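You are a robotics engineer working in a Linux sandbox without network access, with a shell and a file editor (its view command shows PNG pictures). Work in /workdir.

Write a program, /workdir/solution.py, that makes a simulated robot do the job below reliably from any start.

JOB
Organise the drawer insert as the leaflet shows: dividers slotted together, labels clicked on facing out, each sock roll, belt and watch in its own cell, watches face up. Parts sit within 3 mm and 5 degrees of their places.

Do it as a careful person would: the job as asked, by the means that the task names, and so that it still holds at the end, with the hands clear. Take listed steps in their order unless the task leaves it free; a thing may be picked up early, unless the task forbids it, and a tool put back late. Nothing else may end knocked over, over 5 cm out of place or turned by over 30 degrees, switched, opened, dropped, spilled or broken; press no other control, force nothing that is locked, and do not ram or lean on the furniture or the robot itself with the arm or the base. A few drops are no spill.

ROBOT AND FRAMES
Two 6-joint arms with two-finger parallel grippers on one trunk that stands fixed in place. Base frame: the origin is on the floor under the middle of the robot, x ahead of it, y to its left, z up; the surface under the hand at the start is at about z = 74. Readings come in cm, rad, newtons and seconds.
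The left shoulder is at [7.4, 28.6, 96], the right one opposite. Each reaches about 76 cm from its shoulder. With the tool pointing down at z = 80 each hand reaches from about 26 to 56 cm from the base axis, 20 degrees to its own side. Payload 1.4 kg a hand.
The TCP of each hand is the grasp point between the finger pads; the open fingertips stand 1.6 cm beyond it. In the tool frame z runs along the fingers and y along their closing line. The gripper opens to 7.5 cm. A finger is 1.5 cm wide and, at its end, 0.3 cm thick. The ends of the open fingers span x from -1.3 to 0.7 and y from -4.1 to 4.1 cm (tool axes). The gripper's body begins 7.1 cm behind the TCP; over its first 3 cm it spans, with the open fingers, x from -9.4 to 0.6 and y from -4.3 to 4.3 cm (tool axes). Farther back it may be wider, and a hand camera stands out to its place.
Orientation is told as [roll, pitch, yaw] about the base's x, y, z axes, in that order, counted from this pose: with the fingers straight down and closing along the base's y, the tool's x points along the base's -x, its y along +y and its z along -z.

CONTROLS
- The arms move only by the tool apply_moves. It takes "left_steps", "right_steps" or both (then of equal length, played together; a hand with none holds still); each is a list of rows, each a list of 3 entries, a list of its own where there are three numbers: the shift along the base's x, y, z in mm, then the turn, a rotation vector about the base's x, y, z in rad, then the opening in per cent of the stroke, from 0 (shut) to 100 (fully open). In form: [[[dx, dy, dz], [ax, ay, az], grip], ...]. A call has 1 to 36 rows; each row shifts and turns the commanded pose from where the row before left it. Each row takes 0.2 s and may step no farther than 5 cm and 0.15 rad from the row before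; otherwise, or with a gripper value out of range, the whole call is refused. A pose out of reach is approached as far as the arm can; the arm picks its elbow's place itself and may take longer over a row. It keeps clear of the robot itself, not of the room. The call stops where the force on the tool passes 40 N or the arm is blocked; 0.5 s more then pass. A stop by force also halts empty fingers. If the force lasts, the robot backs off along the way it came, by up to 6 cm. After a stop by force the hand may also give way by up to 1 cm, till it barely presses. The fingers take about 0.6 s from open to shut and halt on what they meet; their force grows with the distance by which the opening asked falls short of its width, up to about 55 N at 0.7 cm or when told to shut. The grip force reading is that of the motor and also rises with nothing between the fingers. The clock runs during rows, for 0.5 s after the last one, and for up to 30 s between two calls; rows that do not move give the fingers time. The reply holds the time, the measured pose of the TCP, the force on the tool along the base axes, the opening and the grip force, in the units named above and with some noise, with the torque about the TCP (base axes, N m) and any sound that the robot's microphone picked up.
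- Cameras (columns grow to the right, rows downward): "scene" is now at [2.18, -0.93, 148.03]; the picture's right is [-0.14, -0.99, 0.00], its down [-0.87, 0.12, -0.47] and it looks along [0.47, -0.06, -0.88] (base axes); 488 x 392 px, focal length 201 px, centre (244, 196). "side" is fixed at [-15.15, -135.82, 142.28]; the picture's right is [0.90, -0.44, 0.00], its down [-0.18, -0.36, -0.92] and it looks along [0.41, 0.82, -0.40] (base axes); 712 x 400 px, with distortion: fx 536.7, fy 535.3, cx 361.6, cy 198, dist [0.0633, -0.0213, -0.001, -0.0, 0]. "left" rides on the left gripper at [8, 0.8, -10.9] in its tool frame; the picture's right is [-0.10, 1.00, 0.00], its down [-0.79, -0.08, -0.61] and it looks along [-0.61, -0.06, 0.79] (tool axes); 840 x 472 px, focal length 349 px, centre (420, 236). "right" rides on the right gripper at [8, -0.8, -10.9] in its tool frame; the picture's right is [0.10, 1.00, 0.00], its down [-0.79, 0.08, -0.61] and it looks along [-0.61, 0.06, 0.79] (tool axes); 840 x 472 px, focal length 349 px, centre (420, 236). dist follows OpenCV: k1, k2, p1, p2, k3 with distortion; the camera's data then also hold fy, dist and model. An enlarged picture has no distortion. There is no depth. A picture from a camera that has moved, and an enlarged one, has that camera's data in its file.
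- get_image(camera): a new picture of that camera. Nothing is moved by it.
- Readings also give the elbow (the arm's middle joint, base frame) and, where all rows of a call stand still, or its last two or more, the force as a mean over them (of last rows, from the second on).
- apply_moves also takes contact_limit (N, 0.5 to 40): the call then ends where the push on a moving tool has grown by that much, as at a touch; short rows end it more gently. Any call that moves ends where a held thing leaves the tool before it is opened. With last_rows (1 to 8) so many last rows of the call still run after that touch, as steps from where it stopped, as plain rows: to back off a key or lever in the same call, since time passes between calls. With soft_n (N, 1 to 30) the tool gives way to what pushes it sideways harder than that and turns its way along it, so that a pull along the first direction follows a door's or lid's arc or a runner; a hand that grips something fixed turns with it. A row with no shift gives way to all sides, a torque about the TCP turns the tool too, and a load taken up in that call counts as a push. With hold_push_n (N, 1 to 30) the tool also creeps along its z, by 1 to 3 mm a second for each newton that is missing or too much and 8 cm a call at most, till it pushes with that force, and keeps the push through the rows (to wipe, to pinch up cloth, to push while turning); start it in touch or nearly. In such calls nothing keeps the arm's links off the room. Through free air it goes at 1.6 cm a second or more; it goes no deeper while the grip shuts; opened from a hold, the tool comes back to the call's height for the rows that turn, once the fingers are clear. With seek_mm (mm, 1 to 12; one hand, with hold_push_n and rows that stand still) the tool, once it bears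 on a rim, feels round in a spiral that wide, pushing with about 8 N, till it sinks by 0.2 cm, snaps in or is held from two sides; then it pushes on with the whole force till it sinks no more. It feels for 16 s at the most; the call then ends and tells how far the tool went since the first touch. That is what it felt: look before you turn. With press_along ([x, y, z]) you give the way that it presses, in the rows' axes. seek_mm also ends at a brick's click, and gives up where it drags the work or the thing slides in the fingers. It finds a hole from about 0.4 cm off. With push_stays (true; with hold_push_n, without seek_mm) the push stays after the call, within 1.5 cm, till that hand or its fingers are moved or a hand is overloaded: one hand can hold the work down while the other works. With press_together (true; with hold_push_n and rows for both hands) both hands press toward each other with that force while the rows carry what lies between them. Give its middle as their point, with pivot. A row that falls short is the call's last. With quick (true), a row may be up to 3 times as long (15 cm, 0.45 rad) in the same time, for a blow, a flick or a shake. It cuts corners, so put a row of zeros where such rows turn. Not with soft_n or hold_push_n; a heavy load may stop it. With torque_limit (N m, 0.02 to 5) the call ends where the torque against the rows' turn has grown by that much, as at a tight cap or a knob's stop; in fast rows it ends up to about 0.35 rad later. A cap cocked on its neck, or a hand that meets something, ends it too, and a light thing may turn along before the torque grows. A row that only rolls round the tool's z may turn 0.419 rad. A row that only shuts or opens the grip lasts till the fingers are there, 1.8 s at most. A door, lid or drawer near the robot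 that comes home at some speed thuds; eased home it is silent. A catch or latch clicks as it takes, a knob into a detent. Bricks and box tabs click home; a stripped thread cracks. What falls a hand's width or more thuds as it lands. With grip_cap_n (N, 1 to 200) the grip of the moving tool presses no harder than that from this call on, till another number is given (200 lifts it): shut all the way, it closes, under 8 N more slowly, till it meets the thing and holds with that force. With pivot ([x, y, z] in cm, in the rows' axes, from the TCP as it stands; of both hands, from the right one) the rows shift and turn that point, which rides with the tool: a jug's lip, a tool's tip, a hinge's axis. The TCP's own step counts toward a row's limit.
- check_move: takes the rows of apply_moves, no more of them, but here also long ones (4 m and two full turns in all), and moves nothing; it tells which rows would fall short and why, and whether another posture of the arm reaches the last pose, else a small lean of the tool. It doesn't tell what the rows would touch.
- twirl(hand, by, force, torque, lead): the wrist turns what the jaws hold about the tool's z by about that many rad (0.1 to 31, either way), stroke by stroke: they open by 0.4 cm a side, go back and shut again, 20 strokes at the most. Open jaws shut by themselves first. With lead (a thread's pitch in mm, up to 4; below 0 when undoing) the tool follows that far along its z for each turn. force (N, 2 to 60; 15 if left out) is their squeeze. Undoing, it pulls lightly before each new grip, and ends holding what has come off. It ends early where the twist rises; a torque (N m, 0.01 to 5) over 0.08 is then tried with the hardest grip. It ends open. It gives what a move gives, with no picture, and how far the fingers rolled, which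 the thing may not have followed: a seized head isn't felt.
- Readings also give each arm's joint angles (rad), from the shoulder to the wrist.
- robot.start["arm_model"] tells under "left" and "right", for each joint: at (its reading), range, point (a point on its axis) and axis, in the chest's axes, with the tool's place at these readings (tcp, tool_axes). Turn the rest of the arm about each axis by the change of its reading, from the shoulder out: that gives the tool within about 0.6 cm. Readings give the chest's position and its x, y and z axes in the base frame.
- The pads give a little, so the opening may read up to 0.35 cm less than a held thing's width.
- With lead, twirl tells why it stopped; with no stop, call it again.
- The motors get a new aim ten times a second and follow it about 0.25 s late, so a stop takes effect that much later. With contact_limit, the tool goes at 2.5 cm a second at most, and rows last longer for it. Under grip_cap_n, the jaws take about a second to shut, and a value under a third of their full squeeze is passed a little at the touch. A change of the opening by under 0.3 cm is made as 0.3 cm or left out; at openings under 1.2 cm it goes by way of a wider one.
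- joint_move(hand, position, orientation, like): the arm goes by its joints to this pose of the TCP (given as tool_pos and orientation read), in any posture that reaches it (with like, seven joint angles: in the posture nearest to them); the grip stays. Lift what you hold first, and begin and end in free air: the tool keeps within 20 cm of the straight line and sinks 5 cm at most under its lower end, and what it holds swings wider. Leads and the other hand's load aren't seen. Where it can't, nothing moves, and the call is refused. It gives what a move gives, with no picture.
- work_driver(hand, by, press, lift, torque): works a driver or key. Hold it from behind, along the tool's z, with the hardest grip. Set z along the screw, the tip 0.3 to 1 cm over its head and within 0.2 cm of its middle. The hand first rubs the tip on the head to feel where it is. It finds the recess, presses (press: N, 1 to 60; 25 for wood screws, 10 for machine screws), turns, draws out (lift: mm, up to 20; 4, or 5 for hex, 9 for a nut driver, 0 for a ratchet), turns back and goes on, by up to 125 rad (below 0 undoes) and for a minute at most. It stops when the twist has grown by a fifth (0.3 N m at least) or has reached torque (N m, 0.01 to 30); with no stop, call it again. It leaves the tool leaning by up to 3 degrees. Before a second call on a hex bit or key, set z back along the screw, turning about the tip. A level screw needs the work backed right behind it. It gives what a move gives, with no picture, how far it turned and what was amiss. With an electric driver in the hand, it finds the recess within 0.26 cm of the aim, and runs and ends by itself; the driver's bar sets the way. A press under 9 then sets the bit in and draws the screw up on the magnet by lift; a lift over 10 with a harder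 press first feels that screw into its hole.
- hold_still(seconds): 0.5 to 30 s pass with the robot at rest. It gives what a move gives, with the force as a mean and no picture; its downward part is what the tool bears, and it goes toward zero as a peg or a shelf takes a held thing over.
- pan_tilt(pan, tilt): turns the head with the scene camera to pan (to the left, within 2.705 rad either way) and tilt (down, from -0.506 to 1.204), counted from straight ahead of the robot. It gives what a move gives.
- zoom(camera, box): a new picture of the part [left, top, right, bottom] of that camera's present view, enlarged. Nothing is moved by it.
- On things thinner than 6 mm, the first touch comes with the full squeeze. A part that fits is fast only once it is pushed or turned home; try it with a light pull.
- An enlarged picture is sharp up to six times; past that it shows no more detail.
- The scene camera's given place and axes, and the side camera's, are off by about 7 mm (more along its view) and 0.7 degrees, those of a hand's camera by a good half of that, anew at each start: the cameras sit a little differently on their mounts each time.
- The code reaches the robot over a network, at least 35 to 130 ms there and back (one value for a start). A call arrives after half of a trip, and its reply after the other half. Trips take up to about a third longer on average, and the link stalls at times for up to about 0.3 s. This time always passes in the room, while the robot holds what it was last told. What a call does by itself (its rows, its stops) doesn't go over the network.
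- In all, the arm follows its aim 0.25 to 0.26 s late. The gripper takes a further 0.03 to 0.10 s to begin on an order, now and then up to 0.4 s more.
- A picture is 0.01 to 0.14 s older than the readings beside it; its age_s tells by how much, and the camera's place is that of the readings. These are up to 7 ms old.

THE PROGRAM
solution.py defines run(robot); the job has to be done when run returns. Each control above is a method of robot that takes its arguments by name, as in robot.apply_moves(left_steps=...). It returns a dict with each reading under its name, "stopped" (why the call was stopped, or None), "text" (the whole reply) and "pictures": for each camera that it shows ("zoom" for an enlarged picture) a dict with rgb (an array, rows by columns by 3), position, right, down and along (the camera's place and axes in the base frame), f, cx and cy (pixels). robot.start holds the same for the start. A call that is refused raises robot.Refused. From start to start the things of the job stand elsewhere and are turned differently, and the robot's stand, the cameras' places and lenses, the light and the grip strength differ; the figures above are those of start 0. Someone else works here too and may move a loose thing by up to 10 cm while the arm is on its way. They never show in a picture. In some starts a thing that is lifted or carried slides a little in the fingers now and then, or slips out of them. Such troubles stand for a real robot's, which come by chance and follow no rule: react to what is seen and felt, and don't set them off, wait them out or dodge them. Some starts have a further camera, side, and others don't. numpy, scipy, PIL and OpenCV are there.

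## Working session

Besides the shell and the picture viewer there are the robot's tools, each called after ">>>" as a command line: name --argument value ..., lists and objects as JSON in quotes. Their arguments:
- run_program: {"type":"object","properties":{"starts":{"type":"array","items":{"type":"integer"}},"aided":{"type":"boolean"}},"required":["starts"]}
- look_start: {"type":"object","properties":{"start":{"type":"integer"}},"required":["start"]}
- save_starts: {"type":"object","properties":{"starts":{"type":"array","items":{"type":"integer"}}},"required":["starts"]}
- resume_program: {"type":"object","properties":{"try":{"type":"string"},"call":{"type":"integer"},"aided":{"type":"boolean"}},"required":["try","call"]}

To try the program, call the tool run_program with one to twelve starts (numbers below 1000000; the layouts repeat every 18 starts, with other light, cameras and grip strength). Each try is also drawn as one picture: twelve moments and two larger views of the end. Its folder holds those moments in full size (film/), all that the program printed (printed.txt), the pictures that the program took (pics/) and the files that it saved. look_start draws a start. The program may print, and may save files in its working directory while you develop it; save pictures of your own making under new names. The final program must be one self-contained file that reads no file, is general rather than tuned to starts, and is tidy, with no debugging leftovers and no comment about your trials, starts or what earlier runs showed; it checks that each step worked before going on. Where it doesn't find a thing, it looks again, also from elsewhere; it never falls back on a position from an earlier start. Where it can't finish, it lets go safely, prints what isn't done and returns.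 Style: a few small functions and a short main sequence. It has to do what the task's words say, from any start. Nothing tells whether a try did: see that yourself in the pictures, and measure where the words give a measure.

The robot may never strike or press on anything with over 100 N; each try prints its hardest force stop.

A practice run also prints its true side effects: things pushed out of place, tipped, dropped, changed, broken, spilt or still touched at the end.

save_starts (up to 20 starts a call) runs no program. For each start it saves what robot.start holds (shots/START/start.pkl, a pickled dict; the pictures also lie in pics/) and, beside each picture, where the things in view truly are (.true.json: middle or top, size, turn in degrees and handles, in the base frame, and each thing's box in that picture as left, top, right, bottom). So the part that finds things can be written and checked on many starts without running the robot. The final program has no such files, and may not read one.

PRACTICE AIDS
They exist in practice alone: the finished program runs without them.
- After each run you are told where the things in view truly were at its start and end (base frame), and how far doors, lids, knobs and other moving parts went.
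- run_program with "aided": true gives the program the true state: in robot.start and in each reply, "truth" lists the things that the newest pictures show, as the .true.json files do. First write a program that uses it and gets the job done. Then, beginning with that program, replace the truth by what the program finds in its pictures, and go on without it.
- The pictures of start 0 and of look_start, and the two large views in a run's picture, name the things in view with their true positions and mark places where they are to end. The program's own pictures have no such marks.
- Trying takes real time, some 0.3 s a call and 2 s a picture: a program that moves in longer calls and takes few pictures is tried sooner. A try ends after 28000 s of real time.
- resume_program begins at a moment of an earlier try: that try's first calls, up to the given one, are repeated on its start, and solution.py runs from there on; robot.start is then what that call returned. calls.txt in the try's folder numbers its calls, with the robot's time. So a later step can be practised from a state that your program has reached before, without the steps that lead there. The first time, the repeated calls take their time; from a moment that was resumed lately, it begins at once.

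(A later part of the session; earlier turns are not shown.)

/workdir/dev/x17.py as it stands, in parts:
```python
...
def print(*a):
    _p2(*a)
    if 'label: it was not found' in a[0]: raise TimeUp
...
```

```bash
cd /workdir && grep -n "^def \|^class \|^[A-Z][a-zA-Z_]* =" src/c_vision.py src/c_vision2.py; sed -n '/^Fit = /,$p' src/c_vision2.py | head -190
```

```text
src/c_vision.py:3:class View:
src/c_vision.py:26:def camera_pose(picture):
src/c_vision.py:31:def sample(image, uv):
src/c_vision.py:39:def cast(view, things, uv, cover=True):
src/c_vision.py:65:def expected_edges(view, movers, others, most=900):
src/c_vision.py:84:def measure_edges(view, points, normal, contrast, reach):
src/c_vision.py:101:def pixel_rates(view, points, normal, centre):
src/c_vision.py:109:def fit(views, movers, others, doubt, centre=None):
src/c_vision.py:147:def anneal(score, size, count=500, rounds=8):
src/c_vision.py:157:def match(views, movers, others, doubt, centre):
src/c_vision.py:180:def search(view, movers, others, doubt, centre, enough=0.75, tries=4):
src/c_vision2.py:3:Fit = namedtuple('Fit', 'merit share T')
src/c_vision2.py:6:def tones(colour):
src/c_vision2.py:11:def mesh(xs, ys):
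src/c_vision2.py:15:def balance(view, things):
src/c_vision2.py:33:def unlike(found, expected, shading):
src/c_vision2.py:40:def ground(xy, rim=0.2):
src/c_vision2.py:47:def likeness(view, shape, R, spots):
src/c_vision2.py:75:def skin(shape):
src/c_vision2.py:90:def resemblance(views, shape, R, middles):
src/c_vision2.py:111:def relief(things, point):
src/c_vision2.py:119:def colour_fit(views, thing):
src/c_vision2.py:125:def polish(views, shape, T, others, reach):
src/c_vision2.py:137:def fit_item(views, shape, sides, point, others):
src/c_vision2.py:165:def item_poses(views, name, xy, turns):
src/c_vision2.py:174:def refine_item(views, name, xy, reach):
src/c_vision2.py:184:def mottled(views, T):
src/c_vision2.py:197:def likely_spots(views, names, xy, count):
src/c_vision2.py:209:def find_items(views, names, xy):
src/c_vision2.py:224:def item_leads(views, name, spots, others):
src/c_vision2.py:237:def label_blobs(view, name, distance=None):
src/c_vision2.py:254:def label_signs(view, name, point):
src/c_vision2.py:274:def agreement(view, signs, thing, others):
src/c_vision2.py:283:def outline_poses(seen, shape, point):
src/c_vision2.py:304:def fit_label(views, name, point, others, likely):
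Fit = namedtuple('Fit', 'merit share T')


def tones(colour):
    """Log brightness, log red over green and log blue over green."""
    return np.log(np.add(colour, 12.0)) @ np.array([[1, 3, 0], [1, -3, -3], [1, 0, 3]]) / 3


def mesh(xs, ys):
    return np.stack(np.meshgrid(xs, ys), -1).reshape(-1, 2).astype(float)


def balance(view, things):
    """Gives a view its tones, in a light set by mat, table and rim, and what it would show if bare."""
    uv = mesh(*[np.arange(0, n, 4) for n in view.size])
    depth, colour, _ = cast(view, things, uv)
    paint = np.exp(colour) - 12
    x, _, z = (view.T[:3, 3] + view.ray(uv) * depth.clip(0, 200)[:, None]).T
    mat, wood, white = [norm(paint - c) < 1 for c in (MAT, WOOD, WHITE)]
    plain = mat | wood & (x < 23) | white & (abs(z - RIM_Z) < 0.05)
    image = view.image + 0.014 * (view.image - 185).clip(0) ** 2      # undoes the highlights' fading
    gain = np.median(paint[plain] / (sample(image, uv[plain]) + 1), 0) if plain.sum() > 30 else 1
    view.tones = tones(np.minimum(image * gain, 330)).astype(np.float32)
    paint[norm(paint - DUSK) < 1] *= 2.5                              # an empty cell's floor is lighter
    level = (view.T[2, 3] - TABLE_Z) / np.maximum(-view.ray(uv)[:, 2], 0.05)
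    known = np.c_[tones(paint), np.minimum(depth, level)]
    view.known = known.reshape(-1, (view.size[0] + 3) // 4, 4).astype(np.float32)
    return view


def unlike(found, expected, shading):
    """How badly tones go with the expected ones, whose brightness is only known so well."""
    miss = found - expected
    return np.minimum((miss[..., 0] / shading) ** 2 + (miss[..., 1:] ** 2).sum(-1)
                      / (0.09 + 0.2 * norm(expected[..., 1:])) ** 2, 9)


def ground(xy, rim=0.2):
    """The height of what a thing stands on at these places."""
    x, y = np.moveaxis(np.asarray(xy)[..., :2], -1, 0)
    return np.where((abs(x) < 12) & (abs(y) < 15), FLOOR_Z,
                    np.where((abs(x - 2) < 17 + rim) & (abs(y) < 44 + rim), 0, TABLE_Z))


def likeness(view, shape, R, spots):
    """How much more a view looks like this shape than bare at each spot, and how much it sees of it."""
    middle = np.median(spots, 0)
    thing = Thing(shape, frame(R, middle))
    outline = view.pixel(apply(thing.T, shape.corners))
    low, high = outline.min(0), outline.max(0)
    if not view.shows(outline).any() or norm(high - low) > view.size[0]:
        return np.zeros((2, len(spots)))
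    uv = mesh(*np.linspace(1.15 * low - 0.15 * high, 1.15 * high - 0.15 * low, 19).T)
    depth, colour, index = cast(view, [thing], uv, cover=False)
    inside = index == 0
    depth[~inside] = np.median(depth[inside])
    points = view.T[:3, 3] + view.ray(uv) * depth[:, None] - middle
    expected = tones(np.exp(colour[inside]) - 12)
    uv, depth = view.pixel(spots[:, None] + points), depth + ((spots - middle) @ view.T[:3, 2])[:, None]
    found, known = sample(view.tones, uv), sample(view.known, uv / 4)
    bare = np.minimum(unlike(found, known[..., :3] - (0.15, 0, 0), 0.45), 5)
    for colour in (MAT, WOOD):
        bare = np.minimum(bare, unlike(found, tones(colour) - (0.15, 0, 0), 0.45) + 2)
    seen = (depth < known[..., 3] + 0.5) & view.shows(uv, 0)
    shading = np.where(points[inside, 2] > shape.high[:, 2].max() - 0.9, 0.22, 0.55)
    own = (bare[:, inside] - unlike(found[:, inside], expected, shading)) * seen[:, inside]
    spill = (bare[:, ~inside] - unlike(found[:, ~inside], np.median(expected, 0), 0.4)).clip(0)
    return np.array([own.sum(1) - 0.7 * (spill * seen[:, ~inside]).sum(1),
                     seen[:, inside].sum(1)]) / inside.sum()


@functools.lru_cache(None)
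def skin(shape):
    """Points spread evenly over a shape's outside, from its middle, with their normals and colours."""
    rows = []
    for corners, colour in shape.solids:
        hull = ConvexHull(corners)
        a, b, c = corners[hull.simplices].transpose(1, 0, 2)
        areas = np.cumsum(norm(np.cross(b - a, c - a)) / 2)
        k = np.searchsorted(areas, np.arange(0.15, areas[-1], 0.3))
        points = (RNG.dirichlet((1, 1, 1), len(k)).T[..., None] * (a[k], b[k], c[k])).sum(0)
        rows.append(np.c_[points, hull.equations[k, :3], np.tile(colour, (len(k), 1))])
    rows = np.vstack(rows)
    rows = rows[Thing(shape).distance(rows[:, :3] + 0.005 * rows[:, 3:6]) > 0]
    return rows[:, :3] - Thing(shape).middle(), rows[:, 3:6], rows[:, 6:]


def resemblance(views, shape, R, middles):
    """For a shape in each of these poses: how unlike it the views are, how unlike bare, and its area."""
    points, normals, colours = skin(shape)
    points, normals = points @ R.transpose(0, 2, 1) + middles[:, None], normals @ R.transpose(0, 2, 1)
    expected = tones(colours * (0.58 + 0.42 * np.maximum(normals[..., 2:], -0.3)))
    shading, sums = np.where(normals[..., 2] > 0.7, 0.35, 0.7), 0
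    for view in views:
        sight = view.T[:3, 3] - points
        weight = (normals * sight).sum(-1) / norm(sight)
        k = np.nonzero(weight > 0.1)
        uv = view.pixel(points[k])
        found, known = sample(view.tones, uv), sample(view.known, np.round(uv / 4))
        weight = weight[k] * (-sight[k] @ view.T[:3, 2] < known[:, 3] + 0.3) * view.shows(uv, 0)
        bare = np.minimum(unlike(found, known[:, :3], np.where(found[:, 0] < known[:, 0], 1.1, 0.4)), 5)
        for colour in (MAT, WOOD):
            bare = np.minimum(bare, unlike(found, tones(colour) - (0.15, 0, 0), 0.45) + 2)
        terms = unlike(found, expected[k], shading[k]), np.where(known[:, 0] > 2.5, bare, 2.5), 1
        sums += np.array([np.bincount(k[0], weight * term, len(R)) for term in terms])
    return sums / 85 / len(views)


def relief(things, point):
    """A function that tells how high these things stand at places around a point."""
    view = View({'f': 2000, 'cx': 70, 'cy': 70, 'rgb': np.zeros((140, 140, 3))}, frame(DOWN, (*point[:2], 300)))
    depth = cast(view, things, mesh(range(140), range(140)))[0]
    heights = np.maximum(300 - depth, TABLE_Z).reshape(140, 140).astype(np.float32)
    return lambda xy: sample(heights, view.pixel(np.insert(xy, 2, 4, axis=-1)).round())


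def colour_fit(views, thing):
    """How unlike a thing the views are where it lies, and how much less unlike than bare."""
    own, bare, area = resemblance(views, thing.shape, thing.T[None, :3, :3], thing.middle()[None])[:, 0]
    return (own + 0.05) / (area + 0.01), bare - own


def polish(views, shape, T, others, reach):
    """An item's pose as its edges fit from this far off, with a merit and the share of edges found."""
    leans = abs(T[2, :3]).max() < 0.997
    trial, free = Thing(shape, T), 0.15 + leans
    if reach:
        match(views, [trial], others, spread([reach, reach, 0.3 * free], [8 * free, 8 * free, 14]), trial.middle())
    share = fit(views, [trial], others, spread([0.2, 0.2, 0.2 * free], [5 * free, 5 * free, 5]), trial.middle())[0]
    misfit, gain = colour_fit(views, trial)
    share -= 0.5 * max(0, abs(clearance([trial], others)) - 0.2) + 0.2 * max(0, misfit - 4)
    return Fit(share + 0.07 * gain - 0.06 * leans - 0.03 * (trial.T[2, 2] < 0.9), share, trial.T)


def fit_item(views, shape, sides, point, others):
    """The best pose of an item near a point, where it lies flat or leaning on any of these sides."""
    fits, centred, heights = [], shift(*-Thing(shape).middle()), relief(others, point)

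    def resting(R, xy):
        body = skin(shape)[0] @ R.transpose(0, 2, 1)
        return R, np.c_[xy, (heights(xy[:, None] + 0.88 * body[..., :2]) - body[..., 2]).max(1)]

    def poses(X):
        tilt, yaw = [Rotation.from_rotvec(X[:, 2:] * k) for k in ((lean, lean, 0), (0, 0, 1.6))]
        return resting((tilt * yaw).as_matrix() @ side, point[:2] + 1.5 * X[:, :2])

    def score(X):
        R, middles = poses(X)
        own, bare, _ = resemblance(views, shape, R, middles)
        return bare - own - 0.1 * middles[:, 2] - 0.02 * norm(X[:, :2]) ** 2

    def consider(turns, middles, reaches):
        fits.extend(polish(views, shape, frame(R, middle) @ centred, others, reach)
                    for R, middle in zip(turns, middles) for reach in reaches)
        return max(fits, key=lambda f: f.merit)

    for lean, side in itertools.product((0, 0.35), sides):
        T = consider(*poses(anneal(score, 5, 140)[None]), (0, 0.4, 0.4)).T @ inv(centred)
    consider([T[:3, :3] @ ry(k * 90 * DEG) for k in range(4)], [T[:3, 3]] * 4, (0, 0.3))
    return consider(*resting(np.array([rz(k * 30 * DEG) for k in range(6)]), np.tile(T[:2, 3], (6, 1))), (0.7,))


def item_poses(views, name, xy, turns):
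    """The likeness of an item at these places, which lie close together, in its best turn; and that."""
    spots = np.c_[xy, ground(xy)]
    yaws = np.arange(1 if 'belt' in name else turns) * np.pi / turns
    sums = np.array([sum(likeness(view, ITEMS[name][0], rz(yaw), spots) for view in views) for yaw in yaws])
    scores = (sums[:, 0] - 0.3) / (sums[:, 1] + 0.15)
    return scores.max(0), yaws[scores.argmax(0)]


def refine_item(views, name, xy, reach):
    """The best pose of an item within reach of a place, and its likeness."""
    for radius, turns in ((reach, 6), (reach / 3, 18)):
        spots = xy + mesh(*[np.linspace(-radius, radius, 7)] * 2)
        scores, yaws = item_poses(views, name, spots, turns)
        best = scores.argmax()
        xy = spots[best]
    return frame(rz(yaws[best]), np.r_[xy, ground(xy)]), scores[best]


def mottled(views, T):
    """Whether a sock's top is flecked; that tells the grey one from the white one in any light."""
    points = apply(T, np.insert(mesh(np.linspace(-1.3, 1.3, 33), np.linspace(-1.6, 1.6, 41)), 2, 4.7, axis=1))
    flecks = []
    for view in views:
        uv = view.pixel(points)
        if (view.shows(uv) & (sample(view.known, uv / 4)[:, 3] > apply(inv(view.T), points)[:, 2])).all():
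            patch = sample(view.tones, uv).reshape(41, 33, 3)
            fine, coarse = [cv2.GaussianBlur(patch, (0, 0), s) for s in (1, 2.5)]
```

```bash
cd /workdir && cat src/f_bench.py; cat dev/x6.py dev/ck.py | head -90
```

```text
# ---------------------------------------------------------------- the work place

def copies(things):
    return [Thing(t.shape, t.T) for t in things]


def shifted(view, X):
    """Moves a view, with the hand that it sees, by the transform X."""
    for part in [view] + view.cover:
        part.T = X @ part.T


def viewing_poses(arm, point, back):
    """Poses that show a point to an open hand's camera; they also aim short of one that lies far out."""
    home, mount = (arm.calibration.foot[:3, 3] - point) * (1, 1, 0), arm.calibration.mount
    shorts = range(0, 16, 3) if norm(home) > 55 or point[0] > 20 else [0]
    turns = itertools.product(range(-150, 151, 15), (-20, -10, 0, 10, 20, 32, 45), (0, -22, 22, -42, 42))

    def in_sight(target):
        x, y, z = apply(inv(mount), target)
        sight = np.linspace(mount[:3, 3], target, 30)
        return (abs(x) < 0.9 * z and abs(y) < 0.5 * z
                and all(part.distance(sight).min() > 1.1 for part in hand_parts(np.eye(4), 7.5)))

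    poses = [hand_pose(point + short * home / norm(home), *np.multiply(angles, DEG)) @ shift(z=-back)
             for angles in turns for short in shorts]
    return [T for T in poses if arm.room(T) > 0.12 and in_sight(apply(inv(T), point))]


class Bench:
    """What is known of the work place, and the ways to look at it."""

    def __init__(self, robot, dividers, labels, items):
        self.robot, self.dividers, self.labels, self.items = robot, dividers, labels, items
        self.left, self.right = self.arms = Arm(robot, 'left'), Arm(robot, 'right')
        self.parts = dividers + labels + items
        self.insert, self.rack = self.kit = [Thing(INSERT), Thing(RACK)]
        self.unseen, self.limits, self.focus = [UNSEEN], [], np.zeros(3)
        self.head = self.lookout = None

    def things(self, *but):
        """Everything that is known to stand on the table."""
        but += tuple(arm.held for arm in self.arms)
        return [t for t in self.kit + self.parts + self.unseen if t.T is not None and t not in but]

    def scenery(self, *but):
        """What pictures should show: no part whose whereabouts are in doubt."""
        return self.things(*but, *[part for part in self.parts if not part.known]) + self.limits[:1]

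    def other(self, arm):
        return self.left if arm is self.right else self.right

    def bounds(self):
        return self.limits + [clutter(*np.round(self.focus[:2]))]

    def obstacles(self, arm):
        return self.things() + self.bounds() + [Thing(GUARD, self.other(arm).T)]

    def fits(self, arm, T, margin):
        """Whether a hand reaches a pose and has room there."""
        return arm.room(T) > 0.06 and clearance(arm.parts(T), self.obstacles(arm), margin) >= margin

    def travel(self, arm, T, margin=1.5):
        if arm.room(T) < -0.04:
            raise Trouble(f'a pose is out of reach of the {arm.side} arm')
        if arm is self.right:
            self.lookout = None
        arm.swing(arm.calibration.angles(T), self.obstacles(arm), margin)

    def park(self, arm):
        s = 1 if arm is self.left else -1
        goal = angles_for(inv(FEET[arm.side]) @ hand_pose((13, 55 * s, 100), 70 * DEG * s))
        if arm is self.right:
            self.lookout = None
        if abs(goal - arm.q).max() > 0.1:
            arm.swing(goal, self.obstacles(arm) if self.limits else [])

    def make_way(self, arm, watch=False):
        """Takes the other arm aside; the right one can go where its camera watches the insert."""
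        if arm is self.right or not watch:
            self.park(self.other(arm))
        elif not self.lookout:
            poses = (hand_pose((x, -37, 25), yaw * DEG, pitch * DEG)
                     for pitch in (42, 28) for yaw in (80, 68, 56) for x in (-4, 2, -8))
            pose = next((T for T in poses if self.right.room(T) > 0.1), None)
            if pose is None:
                return self.park(self.right)
            self.right.grip(0, 1)
            self.travel(self.right, pose)
            self.lookout = self.look(self.right)

    def picture(self, camera, T):
        """A new view from a camera that is thought to be at this pose, or at a function of its own."""
        picture = self.robot.get_image(camera=camera)['pictures'][camera]
        view = View(picture, T(camera_pose(picture)))
        view.camera, view.picture = camera, picture
        return view

    def enlarged(self, view, point, breadth):
        """A new and sharper view of so many cm around a point of a view whose camera has not moved."""
        half = view.f * breadth / 2 / norm(point - view.T[:3, 3]) * view.size / view.size[0]
        half = np.clip(half, view.size / 12, view.size / 2.2)
        middle = np.clip(view.pixel(np.array(point, float)), half, view.size - half)
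        zoom = self.robot.zoom(camera=view.camera, box=np.r_[middle - half, middle + half].tolist())
        zoom = zoom['pictures']['zoom']
        close = View(zoom, view.T @ inv(camera_pose(view.picture)) @ camera_pose(zoom))
        close.cover = view.cover + [t for arm in self.arms if arm.side != view.camera and self.limits
                                    for t in arm.outline()]
        return close

    def watch(self, point, breadth):
        """Views of a place from the head and, if it is on the lookout, from the right hand."""
        return [self.enlarged(view, point, breadth) for view in (self.head, self.lookout) if view]

    def find_kit(self):
        """Finds the insert and the rack with the head's camera, and from them the arms' feet."""
        for tilt in (1.0, 0.9, 1.1):
            self.robot.pan_tilt(pan=0.05, tilt=tilt)
            view, kit = self.picture('scene', lambda T: shift(-42, 0, -74.8) @ T), copies(self.things(UNSEEN))
            search(view, kit, [], spread([7, 7, 0.7], [0.7, 0.7, 3]), np.zeros(3), 0.7, 8)
            shifted(view, inv(kit[0].T))
            views = [self.enlarged(view, (0, y, 0), 78) for y in (-30, 0, 30)]
            kit = copies(self.things(UNSEEN))
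            share = fit(views, kit, [], spread(0.5, 0.5), np.zeros(3))[0]
            log('kit', share)
            if share > 0.62:
                break
        else:
            raise Trouble('the drawer insert was not found')
        shifted(view, inv(kit[0].T))
        told = camera_pose(view.picture)
        base = frame(rz(gap(told, view.T)[5]), view.T[:3, 3]) @ shift(*-told[:3, 3])
        self.head, self.limits = view, [Thing(PLATFORM, base), Thing(PLATFORM, base @ shift(1.3)), LEAFLET]
        for arm in self.arms:
            arm.calibration.foot = base @ FEET[arm.side]
            arm.update(arm.reply)

    def on_insert(self, T):
        return (abs(apply(inv(self.insert.T), T[:3, 3])[:2]) < (13, 16)).all()

    def follow_insert(self):
        """Measures the insert again; if it has been shifted, its places and contents go along."""
        riders = [t for t in self.things(self.rack, UNSEEN) if self.on_insert(t.T)]
        view, others = self.enlarged(self.head, self.insert.middle(), 56), self.scenery(*riders)
        centre, near, far = self.insert.T[:3, 3], copies(riders), copies(riders)
        share = fit([view], near, others, spread([0.15, 0.15, 0], [0, 0, 0.5]), centre)[0]
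        if share < 0.5:
            better = search(view, far, others, spread([4, 4, 0], [0, 0, 10]), centre, 0.6)[0]
            share, near = (better, far) if better > share + 0.15 else (share, near)
        X = near[0].T @ inv(self.insert.T)
        log('  insert', round(share, 2), gap(np.eye(4), X)[[0, 1, 5]] * [1, 1, 57]); keep(None, 'insert', view, riders[1:])
        if share > 0.5 and norm(apply(X, INSERT.corners) - INSERT.corners).max() > 0.2:
            for thing in riders:
                thing.T = X @ thing.T
            for part in self.parts:
                part.place = X @ part.place
            return X
        return np.eye(4)

    def look(self, arm):
        """A view from a hand's camera, placed by the kit; it also refines the arm's calibration."""
        calibration = arm.calibration
        view = self.picture(arm.side, lambda _: calibration.camera(arm.q, arm.play))
        view.cover, eye = hand_parts(view.T @ inv(calibration.mount), arm.width), view.T[:3, 3]
        rates = calibration.rates(arm.q, arm.play)
        doubt = calibration.doubt(rates)
        blur = norm(pixel_rates(view, apply(view.T, [[0, 0, 28]] * 2), np.eye(2), eye) @ doubt).max()
        marks = self.kit + [d for d in self.dividers if d.known and d is not arm.held]
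        kit, others = copies(marks), self.scenery(*marks) + self.other(arm).outline() + arm.parts()[4:]
        view.share, info = fit([view], kit, others, 1.5 * doubt, eye) if blur < 4 else (0.0, None)
        if view.share < 0.5:
            far = copies(marks)
            share, far_info = search(view, far, others, doubt * max(1.3, 5 / blur), eye, 0.7)
            if share > max(0.55, view.share + 0.15):
                view.share, info, kit = share, far_info, far
        if view.share > 0.35:
            shifted(view, self.insert.T @ inv(kit[0].T))
            calibration.learn(arm.q, arm.play, rates, view.T, info)
            arm.update(arm.reply)
        return view

    def calibrate(self, arm):
        """Shows the kit to a hand's camera in varied postures, the first of them well above it."""
        s = 1 if arm is self.left else -1
        stances = [((-2, 4 * s, 20), -25 * s, 15, 0), ((-6, 14 * s, 20), 15 * s, 5, 0),
                   ((0, 2 * s, 15), -70 * s, 25, 0), ((-4, 8 * s, 14), 30 * s, 20, 15 * s),
                   ((2, 22 * s, 14), -40 * s, 0, -10 * s), ((-9, -4 * s, 13), -95 * s, 20, 0),
                   ((0, 0, 13), 0, 30, 0), ((-4, 16 * s, 12), -80 * s, -10, 0),
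                   ((6, -6 * s, 13), -35 * s, 20, 0)]
        calibration, pictures = arm.calibration, []
        for p, *turns in stances:
            poses = [hand_pose(p, *np.add(turns, (0, lean, 0)) * DEG) for lean in (0, 10, 20, 30)]
            for T in [T for T in poses if self.fits(arm, T, 3)][:1]:
                self.travel(arm, T, 3)
                pictures.append(self.look(arm).picture)
                calibration.renew()
        calibration.mount, share = find_mount(pictures, calibration.mount, arm.width)
        log('mount', arm.side, share, calibration.mount[:3, 3], len(calibration.sightings))
        if len(calibration.sightings) < 4 or share < 0.5:
            raise Trouble(f'the {arm.side} arm could not be calibrated')
        calibration.renew()
        arm.update(arm.reply)

    def inspect(self, point, count=1, back=7.5):
        """Views of a point from the nearer hand's camera: a steep one first, then from other sides."""
        point = np.array(point, float)
        arm = min(self.arms, key=lambda a: norm(a.calibration.foot[:3, 3] - point) - 8 * (a is self.left))
        self.make_way(arm, self.lookout and point[1] > -5)
        if arm.opening < 7.5:
            arm.grip(7.5, 1)
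        poses = viewing_poses(arm, point, back)
        eyes = np.array([(T @ arm.calibration.mount)[:3, 3] - point for T in poses]).reshape(-1, 3)
        eyes /= norm(eyes)[:, None]
        merit = eyes[:, 2] - [0.05 * abs(arm.calibration.angles(T, rounds=0) - arm.q).max()
                              + 0.02 * norm(apply(inv(T), point)[:2]) for T in poses]
        apart, views = np.full(len(poses), 0.6), []
        for _ in range(count):
            for k in np.argsort(-merit - 1.5 * apart):
                sight = point + np.outer(np.arange(3.5, back + 10, 0.3), eyes[k])
                if (self.fits(arm, poses[k], 1.5)
                        and all(t.distance(sight).min() > 0.3 for t in self.kit + self.limits)):
                    self.travel(arm, poses[k])
                    views.append(self.look(arm))
                    apart = np.minimum(apart, norm(eyes - eyes[k]))
                    break
        return [self.balance(view) for view in views]

    def balance(self, view, *but):
        return balance(view, self.scenery(UNSEEN, *but))

    def from_above(self, *points):
        """The head's views of these places, with both arms out of its way."""
        for arm in self.arms:
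            self.park(arm)
        return [self.balance(self.enlarged(self.head, point, 60)) for point in points]
run = traced(run)
exec(open('/workdir/dev/mock.py').read())
import io
def load_ck(path):
    class U(pickle.Unpickler):
        def persistent_load(s,p): return None if p[0] in 'RN' else globals()[p[1]] if p[0]=='G' else globals()[p[1]][p[2]][0]
    return U(open(path,'rb')).load()
```

```bash
cd /workdir && cat dev/build.sh; cat dev/mock.py | head -60; grep -n "def keep" -A14 dev/*.py | head -40; grep -n "def checkpoint" -A22 dev/*.py | head -50; ls -d runs/*/views.pkl | cut -d/ -f2 | tr '\n' ' '
```

```text
#!/bin/bash
# usage: dev/build.sh experiment.py
cd /workdir
( for f in src/[a-z]_*.py; do cat $f; echo; echo; done; [ -n "$1" ] && cat dev/trace.py "$@" ) > solution.py
python -c "import ast;ast.parse(open('solution.py').read())"
exec(open('/workdir/dev/lib.py').read())
def log(*a): pass
def keep(*a): pass
LAY={0:(35.5,-4),1:(45.9,-4),2:(40.5,1),3:(40.5,6),4:(40.5,6),5:(45.5,11),6:(39.9,1.9),7:(45.5,-4),8:(35.5,6),9:(40.5,6),10:(40.5,1),11:(45.5,6),12:(50.4,-3.5),13:(45.5,11),14:(45.5,6),15:(50.5,6),16:(40.5,11),17:(45.5,-4)}
def mock(lay,seated=True):
    class R: start=pickle.load(open('shots/0/start.pkl','rb'))
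    b=Bench(R,make_dividers(),make_labels(),make_items()); base=inv(shift(*LAY[lay],74.8)); b.limits=[Thing(PLATFORM,base),Thing(PLATFORM,base@shift(1.3)),LEAFLET]
    for a in b.arms: a.calibration.foot=base@FEET[a.side]; a.update(a.reply)
    if seated:
        for d in b.dividers: d.T=d.place
    return b
def desc(T):
    R=T[:3,:3]; return 'yaw %.0f lean %.0f'%(np.arctan2(-R[0,1],R[1,1])/DEG,np.sign(-R[2,0])*np.arccos(min(1,-R[2,2]))/DEG)
def chain_plan(b,P):
    out=[]; t=time.time()
    for _ in range(6):
        arm,g,spot=plan_move(b,P)
        if not arm: out.append('FAIL'); break
        out.append('%s w%.1f c%.1f [%s e%.1f/%.1f] -> %s(%.0f,%.0f)[%s e%.1f/%.1f]'%(arm.side[0],g.width,g.cost,desc(P.T@g.T),reach_ease(arm,P.T@g.T,6),space_ease(P.T@g.T,g.width+P.slack(P.T),b.things(P)),spot.way.__name__[:4],*spot.put[:2,3],desc(spot.put@g.T),reach_ease(arm,spot.put@g.T,P.headroom),space_ease(spot.put@g.T,g.width+.4,b.things(P)))); P.T=spot.rest
        if norm(gap(P.T,P.place)[:3])<0.1: P.done=True; break
    return '%.0fs '%(time.time()-t)+' | '.join(out)
dev/lib.py:41:def keep(*a): pass
--
dev/mock.py:3:def keep(*a): pass
dev/mock.py-4-LAY={0:(35.5,-4),1:(45.9,-4),2:(40.5,1),3:(40.5,6),4:(40.5,6),5:(45.5,11),6:(39.9,1.9),7:(45.5,-4),8:(35.5,6),9:(40.5,6),10:(40.5,1),11:(45.5,6),12:(50.4,-3.5),13:(45.5,11),14:(45.5,6),15:(50.5,6),16:(40.5,11),17:(45.5,-4)}
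dev/mock.py-5-def mock(lay,seated=True):
dev/mock.py-6-    class R: start=pickle.load(open('shots/0/start.pkl','rb'))
dev/mock.py-7-    b=Bench(R,make_dividers(),make_labels(),make_items()); base=inv(shift(*LAY[lay],74.8)); b.limits=[Thing(PLATFORM,base),Thing(PLATFORM,base@shift(1.3)),LEAFLET]
dev/mock.py-8-    for a in b.arms: a.calibration.foot=base@FEET[a.side]; a.update(a.reply)
dev/mock.py-9-    if seated:
dev/mock.py-10-        for d in b.dividers: d.T=d.place
dev/mock.py-11-    return b
dev/mock.py-12-def desc(T):
dev/mock.py-13-    R=T[:3,:3]; return 'yaw %.0f lean %.0f'%(np.arctan2(-R[0,1],R[1,1])/DEG,np.sign(-R[2,0])*np.arccos(min(1,-R[2,2]))/DEG)
dev/mock.py-14-def chain_plan(b,P):
dev/mock.py-15-    out=[]; t=time.time()
dev/mock.py-16-    for _ in range(6):
dev/mock.py-17-        arm,g,spot=plan_move(b,P)
--
dev/trace.py:30:def keep(b, tag, view, things=None):
dev/trace.py-31-    if not hasattr(view, 'jpg'): view.jpg = cv2.imencode('.jpg', view.image.clip(0, 255).astype(np.uint8), [1, 85])[1]
dev/trace.py-32-    VIEWS.append((SPY[0].n, tag, view.T.copy(), view.f, view.centre, view.jpg, [(t.name, t.T.copy()) for t in (things or [])],
dev/trace.py-33-                  [(t.T.copy(), [c for c, _ in t.shape.solids]) for t in view.cover]))
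dev/trace.py-34-_look = Bench.look
dev/trace.py-35-def look(s, arm, *a, **k):
dev/trace.py-36-    T = arm.T; t = time.process_time(); v = _look(s, arm, *a, **k)
dev/trace.py-37-    log('look', s.robot.n, arm.side, 'share %.2f' % v.share, 'at', arm.T[:3, 3], 'moved', gap(T, arm.T)[:3], gap(T, arm.T)[3:] / DEG, 't %.1f' % (time.process_time() - t))
dev/trace.py-38-    keep(s, 'look', v, s.things(*s.kit, UNSEEN)); return v
dev/trace.py-39-Bench.look = look
dev/trace.py-40-class _P(pickle.Pickler):
dev/trace.py-41-    def persistent_id(s, o):
dev/trace.py-42-        if isinstance(o, Spy): return ('R',)
dev/trace.py-43-        if isinstance(o, type) and globals().get(o.__name__) is o: return ('G', o.__name__)
dev/trace.py-44-        if isinstance(o, (Shape, Thing)):
--
dev/v6.py:2:def keep(*a): pass
dev/v6.py-3-D=[]
dev/v6.py-4-for run in sorted(sum((glob.glob('runs/'+a+'*') for a in sys.argv[1:]),[])):
dev/v6.py-5-    run=run[5:]; out=[]
dev/v6.py-6-    for n,name,vs,T0,res in cases(run):
dev/v6.py-7-        r=[]
dev/trace.py:51:def checkpoint(b, name):
dev/trace.py-52-    for a in b.arms: a.reply = {k: v for k, v in a.reply.items() if k != 'pictures'}
dev/trace.py-53-    f = io.BytesIO(); _P(f).dump(b)
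dev/trace.py-54-    open('ck_%d_%s.pkl' % (b.robot.n, name), 'wb').write(f.getvalue()); log('checkpoint', name, b.robot.n); dump(b.robot)
dev/trace.py-55-def restore(robot, path):
dev/trace.py-56-    class U(pickle.Unpickler):
dev/trace.py-57-        def persistent_load(s, p): return robot if p[0] == 'R' else None if p[0] == 'N' else globals()[p[1]] if p[0] == 'G' else globals()[p[1]][p[2]][0]
dev/trace.py-58-    robot.n = int(path.split('/')[-1].split('_')[1])
dev/trace.py-59-    return U(open(path, 'rb')).load()
dev/trace.py-60-def dump(spy): pickle.dump(spy.calls, open('calls.pkl', 'wb')); pickle.dump(VIEWS, open('views.pkl', 'wb'))
dev/trace.py-61-def traced(body):
dev/trace.py-62-    def run(robot):
dev/trace.py-63-        spy = Spy(robot)
dev/trace.py-64-        try: body(spy)
dev/trace.py-65-        except TimeUp: _print('dev time limit'); log('TIME UP')
dev/trace.py-66-        except Exception: _print(traceback.format_exc()[-1000:]); log(traceback.format_exc())
dev/trace.py-67-        dump(spy)
dev/trace.py-68-    return run
012_start3 013_start3 014_start3 015_start18 015_start30 016_start18 017_start18 019_start18 020_start33 021_start18 022_start18 022_start29 022_start33 023_start18 023_start21 023_start22 023_start25 023_start29 023_start33 026_start36 026_start37 026_start38 026_start39 026_start40 026_start41 026_start42 026_start43 026_start44 026_start45 026_start48 026_start53 027_start36 027_start37 027_start38 027_start39 027_start41 027_start43 027_start44 027_start45 027_start47 027_start48 027_start51 027_start53 028_start51 029_start54 029_start55 029_start56 029_start57 029_start59 029_start60 029_start61 029_start62 029_start64 029_start65 029_start66 029_start68 030_start72 030_start73 030_start74 030_start75 030_start76 030_start77 030_start78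 030_start79 030_start80 030_start81 030_start82 030_start83 031_start84 031_start85 031_start86 031_start87 031_start88 031_start89 031_start90 031_start91 031_start92 031_start93 031_start94 031_start95 032_start85 033_start100 033_start101 033_start102 033_start103 033_start105 033_start107 033_start109 033_start111 033_start96 033_start97 033_start98 033_start99 034_start107 035_start107 036_start107 037_start112 037_start113 037_start114 037_start115 037_start116 037_start117 037_start118 037_start119 037_start120 037_start121 037_start122 037_start123 038_start124 038_start125 038_start126 038_start127 038_start128 038_start129 038_start130 038_start131 041_start133 041_start134 041_start135 041_start137 042_start144 042_start145 042_start146 042_start147 042_start148 042_start149 042_start150 042_start151 042_start152 042_start153 042_start154 042_start155 
```

```bash
cd /workdir && sed -n '/^class Arm/,$p' src/e_motion.py; grep -n "def colour_test" -A12 src/i_labels.py; grep -n "measure(\|check_hold" src/*.py
```

```text
class Arm:
    """Brings a hand to true poses in the world, against the friction in the arm's joints."""

    def __init__(self, robot, side):
        self.robot, self.side = robot, side
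        mount = inv(read_pose(robot.start, side)) @ camera_pose(robot.start['pictures'][side])
        self.calibration = Calibration(FEET[side], mount)
        self.command = inv(FEET[side]) @ read_pose(robot.start, side)
        self.q = self.aim = angles_for(self.command)
        self.play, self.bias = np.zeros(6), np.zeros(6)
        self.drag = np.array([0.19, 0.32, 0.36, 0.47, 0.4, 0.3]) * DEG
        self.opening, self.held, self.hold, self.span = 7.5, None, None, 0.0
        self.heard, self.astray = '', False
        self.update(robot.start)

    def update(self, reply):
        q = angles_for(inv(FEET[self.side]) @ read_pose(reply, self.side))
        self.play = np.clip(self.play + (q - self.q) / (0.15 * DEG), -1, 1)
        self.q, self.reply, self.width = q, reply, reply[self.side + '_width']
        self.T = self.calibration.hand(q, self.play)
        if self.held:
            self.held.T = self.T @ self.hold
        if self.width < 0.4 * self.span or 'left the tool' in str(reply.get('stopped')):
            self.held = None

    def parts(self, T=None, width=None):
        """The hand and what it holds, at a pose."""
        T = self.T if T is None else T
        parts = hand_parts(T, self.width if width is None else width) + [Thing(WRIST_PARTS, T)]
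        return parts + ([Thing(self.held.shape, T @ self.hold)] if self.held else [])

    def outline(self):
        """All of the arm that can hide something from another camera."""
        joints = apply(self.calibration.foot, chain(self.q)[1][1:5])
        cube = box(*[(-4.5, 4.5)] * 3)
        links = Shape([(np.vstack([a + cube, b + cube]), BLACK) for a, b in zip(joints, joints[1:])], 50)
        return self.parts()[:4] + [Thing(links)]

    def room(self, T):
        """How far (rad) the joints would be from their limits at a pose; below 0: out of reach."""
        q = self.calibration.angles(T, rounds=1)
        return np.nan_to_num(np.minimum(q - JOINT_LOW, JOINT_HIGH - q).min(), nan=-1.0)

    def send(self, aims, **options):
        """Commands these joint angles, one row each or more where the step is long."""
        grain = np.repeat([0.01, 0.01 * DEG], 3)                # the robot rounds each row to this
        rows, poses, held = [], [self.command], self.held
        for pose in [chain(aim)[0] for aim in aims]:
            step = gap(poses[-1], pose)
            for left in range(int(max(norm(step[:3]) / 4.5, norm(step[3:]) / 0.14)) + 1, 0, -1):
                step = np.round(gap(poses[-1], pose) / left / grain) * grain
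                poses.append(nudge(poses[-1], step))
                rows.append([list(step[:3] * 10), list(step[3:]), self.opening / 0.075])
        for k in range(0, len(rows), 36):
            self.update(self.robot.apply_moves(**{self.side + '_steps': rows[k:k + 36]}, **options))
            self.aim, self.command = aims[-1], poses[min(k + 36, len(rows))]
            self.heard += str(self.reply.get('heard', ''))
            faults = [text for key, text in self.reply.items()
                      if text and (key == 'stopped' or 'out of reach' in key)]
            if faults or held is not self.held:
                self.aim, self.command, self.astray = self.q, chain(self.q)[0], True
                raise Trouble(f'the {self.side} arm stopped: {(faults + ["the grip is empty"])[0]}')

    def back_off(self, height=6.0):
        """Lifts the hand from what it may touch; after a stop, it also sets the commanded pose anew."""
        for rise in (height, height / 2):
            if self.room(raised(self.T, rise)) > 0:
                self.slide(raised(self.T, rise), 1.0, not self.astray)
                break
        if self.astray:
            aim, self.astray = np.clip(self.q, JOINT_LOW, JOINT_HIGH), False
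            T = FEET[self.side] @ chain(aim)[0]
            angles = Rotation.from_matrix(T[:3, :3] @ DOWN).as_euler('xyz')
            with contextlib.suppress(self.robot.Refused):
                self.update(self.robot.joint_move(
                    hand=self.side, position=list(T[:3, 3]), orientation=list(angles),
                    like=self.reply[self.side + '_joint angles']))
                self.aim, self.command = aim, chain(aim)[0]

    def lag(self, q, way):
        """By how much joints that move these ways stay behind their aims, from friction and weight."""
        load = weight_torques(*chain(q)) * DEG
        return self.bias - SAG * load + (self.drag + LOAD_FRICTION * abs(load)) * way

    def follow(self, path, free=True):
        """Moves through these joint angles, each aimed beyond by what its friction will take."""
        before, at, lead, way, aims = self.q, self.q, self.aim - self.q, np.zeros(6), []
        for q in path:
            moves = abs(q - at) > 0.07 * DEG
            way, at = np.where(moves, np.sign(q - at), way), np.where(moves, q, at)
            aims.append(at + np.where(way, self.lag(at, way), lead))
        self.send(aims + aims[-1:])
        if free:
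            short = np.clip(at - self.q, -0.6 * DEG, 0.6 * DEG) * abs(way)
            stuck = abs(self.q - before) < 0.04 * DEG
            self.bias = 0.9 * self.bias + np.where(stuck, 0.06 * DEG * way, 0.12 * short)
            self.drag = np.maximum(self.drag + 0.04 * short * way, 0.1 * DEG)

    def slide(self, T, step=1.0, free=True):
        """Moves the hand in a straight line."""
        x = gap(self.T, T)
        count = int(1.6 * max(norm(x[:3]), 25 * norm(x[3:])) / step) + 1
        poses = [nudge(self.T, s * x) for s in eased(count)]
        if min(self.room(pose) for pose in poses) < -0.04:
            raise Trouble(f'a pose is out of reach of the {self.side} arm')
        change = self.calibration.angles(T) - self.q
        play = np.where(abs(change) > 0.3 * DEG, np.sign(change), self.play)
        self.follow([self.calibration.angles(pose, play) for pose in poses], free)

    def settle(self, T, within=0.1, points=np.zeros((1, 3)), tries=8):
        """Slides to a pose and corrects till the given points of the hand are near their places."""
        for _ in range(tries):
            miss = norm(apply(self.T, points) - apply(T, points)).max()
            if miss < within and norm(gap(self.T, T)[3:]) < 10 * DEG * within:
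                break
            self.slide(T)

    def descend(self, T, within):
        """Settles at a pose a little lower down, unless the hand catches on something."""
        for _ in range(2):
            self.slide(T, 0.7, False)
            if self.T[2, 3] < T[2, 3] + 0.6:
                return self.settle(T, within, tries=5)
        raise Trouble('the hand has caught on something')

    def urge(self, T):
        """Aims farther by as much as the hand has stayed short of a pose."""
        short = self.calibration.angles(T, self.play) - self.q
        self.send([self.aim + s * short for s in (0.5, 1, 1)])

    def bear(self, T, force, point):
        """Aims at a pose and so far beyond it that the arm's soft joints push with this force (N)."""
        q = self.calibration.angles(T)
        hand, points, axes = chain(q)
        X = hand @ inv(T)
        torques = np.cross(axes, apply(X, point) - points) @ X[:3, :3] @ force / 100
        goal = q + torques / STIFFNESS + self.lag(q, np.tanh(torques / STIFFNESS / DEG))
        self.send([self.aim + s * (goal - self.aim) for s in (0.25, 0.5, 0.75, 1, 1)])

    def relax(self):
        """Takes the strain off the joints where they stand."""
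        self.bear(self.T, np.zeros(3), self.T[:3, 3])

    def swing(self, goal, obstacles, margin=1.5, tries=2):
        """Moves by the joints to these angles, in an arc high or near enough to clear the obstacles."""
        def room(q):
            return clearances(self.parts(self.calibration.hand(q, 0)), obstacles, margin)

        needed = np.minimum(room(self.q), room(goal))
        needed = np.minimum(needed - 0.15, 0.7 * needed)
        for rise, tuck in ((0, 0), (0.1, 0), (0.2, 0), (0.35, 0), (0.1, 0.4), (0.2, 0.7), (0.5, 0), (0, 1),
                           (0.35, 1)):
            s = eased(int(max(abs(goal - self.q).max(), 2 * rise + tuck) / 0.05) + 3)
            path, arc = self.q + np.outer(s, goal - self.q), 4 * s * (1 - s)
            path[:, 1:4] += tuck * arc[:, None] * (TUCKED - path[:, 1:4])
            path[:, 1] -= rise * np.sqrt(arc)
            if all((room(q) >= needed).all() for q in path):
                return self.follow(path.clip(JOINT_LOW - 0.04, JOINT_HIGH + 0.04))
        if tries == 1:
            raise Trouble(f'no free way for the {self.side} arm')
        self.back_off(4)
        self.swing(goal, obstacles, margin / 2, tries - 1)

    def grip(self, opening, rows=3, **options):
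        self.opening = float(np.clip(opening, 0, 7.5))
        self.send([self.aim] * rows, **options)

    def take(self, thing):
        self.held, self.hold = thing, inv(self.T) @ thing.T

    def let_go(self, extra=0.9):
        self.held = None
        self.grip(max(self.width, self.span) + extra)
        self.back_off()
104:    def colour_test(self, views, others):
105-        seen = [(view, label_signs(balance(view, others), self.name, self.middle())) for view in views]
106-        seen = [entry for entry in seen if entry[1].max() > 0]
107-        return lambda trial: (sum(max(0, agreement(*entry, trial, others)) - 0.75 for entry in seen) / 2
108-                              - 0.1 * norm(gap(self.T, trial.T) * [1, 1, 1, 3, 3, 3]))
109-
110-    def confirm(self, bench, arm):
111-        trial, view = Thing(self.shape, self.T, self.name), bench.look(arm)
112-        share = fit([view], [trial], bench.scenery(self), spread(0.08, 1.5))[0]
113-        log('  confirm', round(share, 2), gap(self.T, trial.T)[:3], gap(self.T, trial.T)[3:] / DEG); keep(None, 'confirm', view, [trial])
114-        if share < 0.36:
115-            raise Trouble('it is not where it was')
116-        self.T = trial.T
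src/g_carry.py:192:def measure(part, views, others, near, far, centre):
src/g_carry.py:209:def check_hold(bench, arm):
src/g_carry.py:216:    measure(part, views, bench.scenery(), near, far, arm.T[:3, 3])
src/g_carry.py:241:        check_hold(bench, arm)
src/h_dividers.py:21:                check_hold(bench, arm)
src/h_dividers.py:65:    def measure(self, bench, views, slide):
src/h_dividers.py:67:        return measure(self, views, bench.scenery(self), spread([0.1, 0.05, 0.1], [0.1, 0.4, 0.15], axes),
src/h_dividers.py:72:        if self.measure(bench, views, 3) < 0.45:
src/h_dividers.py:77:        if self.measure(bench, [bench.look(arm)] + bench.watch(self.middle(), self.breadth), 1) < 0.4:
src/h_dividers.py:85:        share = self.measure(bench, [bench.look(arm)] + bench.watch(self.middle(), self.breadth), 0.02)
```

```bash
cd /workdir && grep -n "^def hand_parts" -A12 src/*.py; grep -n "^def spread" -A8 src/*.py; grep -n "^def nudge" -A8 src/*.py; for r in runs/03[378]_* runs/04[12]_*; do grep -H -E "measure .*(sock|belt|watch)" $r/log.txt; done | sed -E 's/array\(//g; s/\]\)/]/g; s/ +/ /g; s/\[ /[/g; s/ \]/]/g; s/(-?)0\.( |,|\])/0\2/g; s/runs.//; s/.log.txt: measure//; s/_start/ /' > /tmp/m.txt; wc -l /tmp/m.txt; python - <<'EOF'
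import re,numpy as np
L=open('/tmp/m.txt').read().splitlines()
S=[]
for l in L:
    s=[float(x) for x in re.findall(r'\((-?[\d.]+), \[',l)]
    S.append((max(s),l))
a=np.array([s for s,_ in S]); print(np.percentile(a,[1,5,10,25,50,75,90]))
for k in ('sock','belt','watch'):
    print(k,np.percentile([s for s,l in S if k in l],[1,5,10,25,50,75,90]))
for s,l in sorted(S)[:28]: print(l[:150])
EOF
```

```text
src/b_models.py:31:def hand_parts(T, width):
src/b_models.py-32-    """Both fingers and the palm, which the fingers' carriers widen as they open."""
src/b_models.py-33-    return [Thing(FINGERS[0], T @ shift(y=-width / 2)), Thing(FINGERS[1], T @ shift(y=width / 2)),
src/b_models.py-34-            Thing(palm(max(4.4, round(width) / 2 + 2.6)), T)]
src/b_models.py-35-
src/b_models.py-36-
src/b_models.py-37-def insert_solids(floor=FELT):
src/b_models.py-38-    solids = [(box((-12.5, 12.5), (-15.5, 15.5), (0, FLOOR_Z)), floor)]
src/b_models.py-39-    for s in (-1, 1):
src/b_models.py-40-        solids += [(box((12 * s, 13 * s), (-16, 16), (0, RIM_Z)), WHITE),
src/b_models.py-41-                   (box((-13, 13), (15 * s, 16 * s), (0, RIM_Z)), WHITE)]
src/b_models.py-42-        for half, deep, top, colour in ((0.65, 0.6, 4.4, WHITE), (0.24, 0.61, 4.0, SHADE)):
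src/b_models.py-43-            solids += [(box((12 * s, (12 - deep) * s), (y - half, y + half), (1, top)), colour)
src/a_head.py:77:def spread(shifts, turns, axes=np.eye(3)):
src/a_head.py-78-    """The uncertainty of a pose, from standard deviations (cm, degrees) along the given axes."""
src/a_head.py-79-    return np.kron(np.eye(2), axes) * np.r_[np.ones(3) * shifts, np.ones(3) * turns * DEG]
src/a_head.py-80-
src/a_head.py-81-
src/a_head.py-82-def box(xs, ys, zs):
src/a_head.py-83-    return np.array(list(itertools.product(xs, ys, zs)), float)
src/a_head.py-84-
src/a_head.py-85-
src/a_head.py:61:def nudge(T, x, centre=None):
src/a_head.py-62-    """T shifted by x[:3] and turned by the rotation vector x[3:] about a centre (or its origin)."""
src/a_head.py-63-    centre = T[:3, 3] if centre is None else centre
src/a_head.py-64-    R = cv2.Rodrigues(np.array(x[3:], float))[0]
src/a_head.py-65-    return frame(R @ T[:3, :3], R @ (T[:3, 3] - centre) + centre + x[:3])
src/a_head.py-66-
src/a_head.py-67-
src/a_head.py-68-def gap(A, B):
src/a_head.py-69-    """The shift and the turn that nudge A onto B."""
656 /tmp/m.txt
[0.3055 0.39   0.44   0.54   0.63   0.7    0.76  ]
sock [0.3343 0.4315 0.5    0.6    0.66   0.71   0.76  ]
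belt [0.2916 0.37   0.4    0.49   0.63   0.74   0.79  ]
watch [0.28  0.376 0.41  0.52  0.57  0.61  0.65 ]
042 145 brown belt (0.19, [0.25, -0.13, -0.44], [0 , -0.1, 0]) (0.15, [0.1 , 0 , -0.18], [0, 0, 0])
033 103 gold watch (0.25, [-0.16, 0.02, 0.18], [0 , -0.7, 0]) (0.23, [0.34, 0.02, 0.22], [0 , -8.4, 0])
033 97 gold watch (0.28, [-0.04, -0.02, 0.06], [0 , 0.5, 0]) (0.18, [0.79, -0.01, 0.28], [-0.1, -12.8, 0])
041 133 gold watch (0.28, [-0.16, 0.05, 0.15], [0, 0, 0]) (0.22, [0.65, 0.05, 0.3], [-0.1, -11.9, 0])
042 145 brown belt (0.28, [-0.01, 0.02, -0.02], [0.2, 0 , 0]) (0.27, [-0.01, 0.01, 0], [0, 0, 0])
033 102 grey sock (0.28, [-0.03, -0.01, -0.02], [0 , 0.9, 0]) (0.3, [1.95, 0.04, 0.59], [0.1, -13.9, 0])
042 145 brown belt (0.3, [0.08, -0.13, -0.44], [-0.3, 0 , 0]) (0.22, [-0.01, -0.01, -0.06], [-0.1, 0 , 0])
041 137 brown belt (0.31, [-0.06, -0.24, 0.08], [-0.4, 0 , 0]) (0.3, [-0.03, -0.14, 0.03], [0, 0, 0])
042 145 brown belt (0.31, [0.03, -0.06, -0.11], [0, 0, 0]) (0.28, [-0.01, -0.01, 0.01], [0, 0, 0])
033 105 grey sock (0.23, [0 , -0.13, -0.26], [-0.1, 0 , 0]) (0.32, [-0.03, -0.55, -1.36], [-11.9, 0 , 0.1])
038 130 blue watch (0.32, [0.04, -0.02, 0.05], [0 , -0.3, 0]) (0.26, [0.04, -0.01, 0.04], [0 , -0.1, 0])
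033 97 white sock (0.33, [0.1 , 0.01, -0.09], [0, 0, 0]) (0.22, [-0.97, -0.01, -0.02], [0 , 25.1, 0.1])
038 131 brown belt (0.3, [0.16, -0.07, -0.47], [-0.5, 0 , 0]) (0.33, [0.15, -0.45, -0.36], [-9.4, -0.1, 0])
042 145 red sock (0.14, [-0.05, -0.09, -0.11], [-0.1, 0 , 0]) (0.33, [-0.01, 0.22, 0.09], [0, 0, 0])
033 99 black sock (0.34, [-0.01, 0.13, -0.13], [-0.1, 0 , 0]) (0.3, [-0.2 , 0.04, 0.05], [1.5, 0.1, 0])
038 131 gold watch (0.35, [-0.16, -0.02, 0.1], [0, -1., 0]) (0.28, [-0.01, 0.01, -0.03], [0 , -0.1, 0])
042 145 brown belt (0.36, [0.01, -0.02, -0.11], [-0.3, 0 , 0]) (0.34, [0 , -0.01, -0.11], [-0.1, 0 , 0])
042 145 red sock (0.17, [-0.04, 0.17, 0], [0, 0, 0]) (0.36, [-0.11, 1.16, 1.64], [4.7, 0 , 0.1])
037 112 gold watch (0.25, [0.06, 0.13, 0.04], [0.6, 0 , 0]) (0.37, [0.04, 0.2 , 0.5], [3.4, 0 , 0])
037 116 brown belt (0.37, [-0.06, -0.37, -0.59], [-0.3, 0 , 0]) (0.3, [0.03, -0.1 , -0.04], [0, 0, 0])
037 120 gold watch (0.36, [0.08, 0 , 0.04], [0, -1., 0]) (0.37, [0.14, 0.01, -0.04], [0 , -0.1, 0])
038 128 black belt (0.32, [0.14, 0.05, -0.02], [0, 0, 0]) (0.37, [0 , 0.12, 0.41], [-6.8, 6.8, 0])
042 148 gold watch (0.23, [0 , 0.17, -0.19], [0.1, 0 , 0]) (0.37, [0.01, 0.2 , -0.67], [0 , 0.1, 0])
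033 111 brown belt (0.38, [-0.02, 0.09, 0.21], [0.1, 0 , 0]) (0.25, [-0.01, -0.01, -0.08], [-0.3, 0 , 0])
037 114 grey sock (0.38, [-0.02, 0.08, 0.07], [0.1, 0 , 0]) (0.35, [0.01, 0.02, -0.02], [0.2, 0 , 0])
037 123 gold watch (0.38, [-0.27, 0.01, 0.03], [0 , -0.2, 0]) (0.34, [-0.12, 0.02, -0.02], [0, 0, 0])
042 145 red sock (0.27, [-0.03, -0.36, -0.15], [0.1, 0 , 0]) (0.38, [0.12, 0.87, 1.32], [3.9, 0 , 0])
042 152 brown belt (0.38, [-0.07, -0.08, -0.07], [0, 0, 0]) (0.35, [-0.05, -0.06, -0.05], [0, 0, 0])
```

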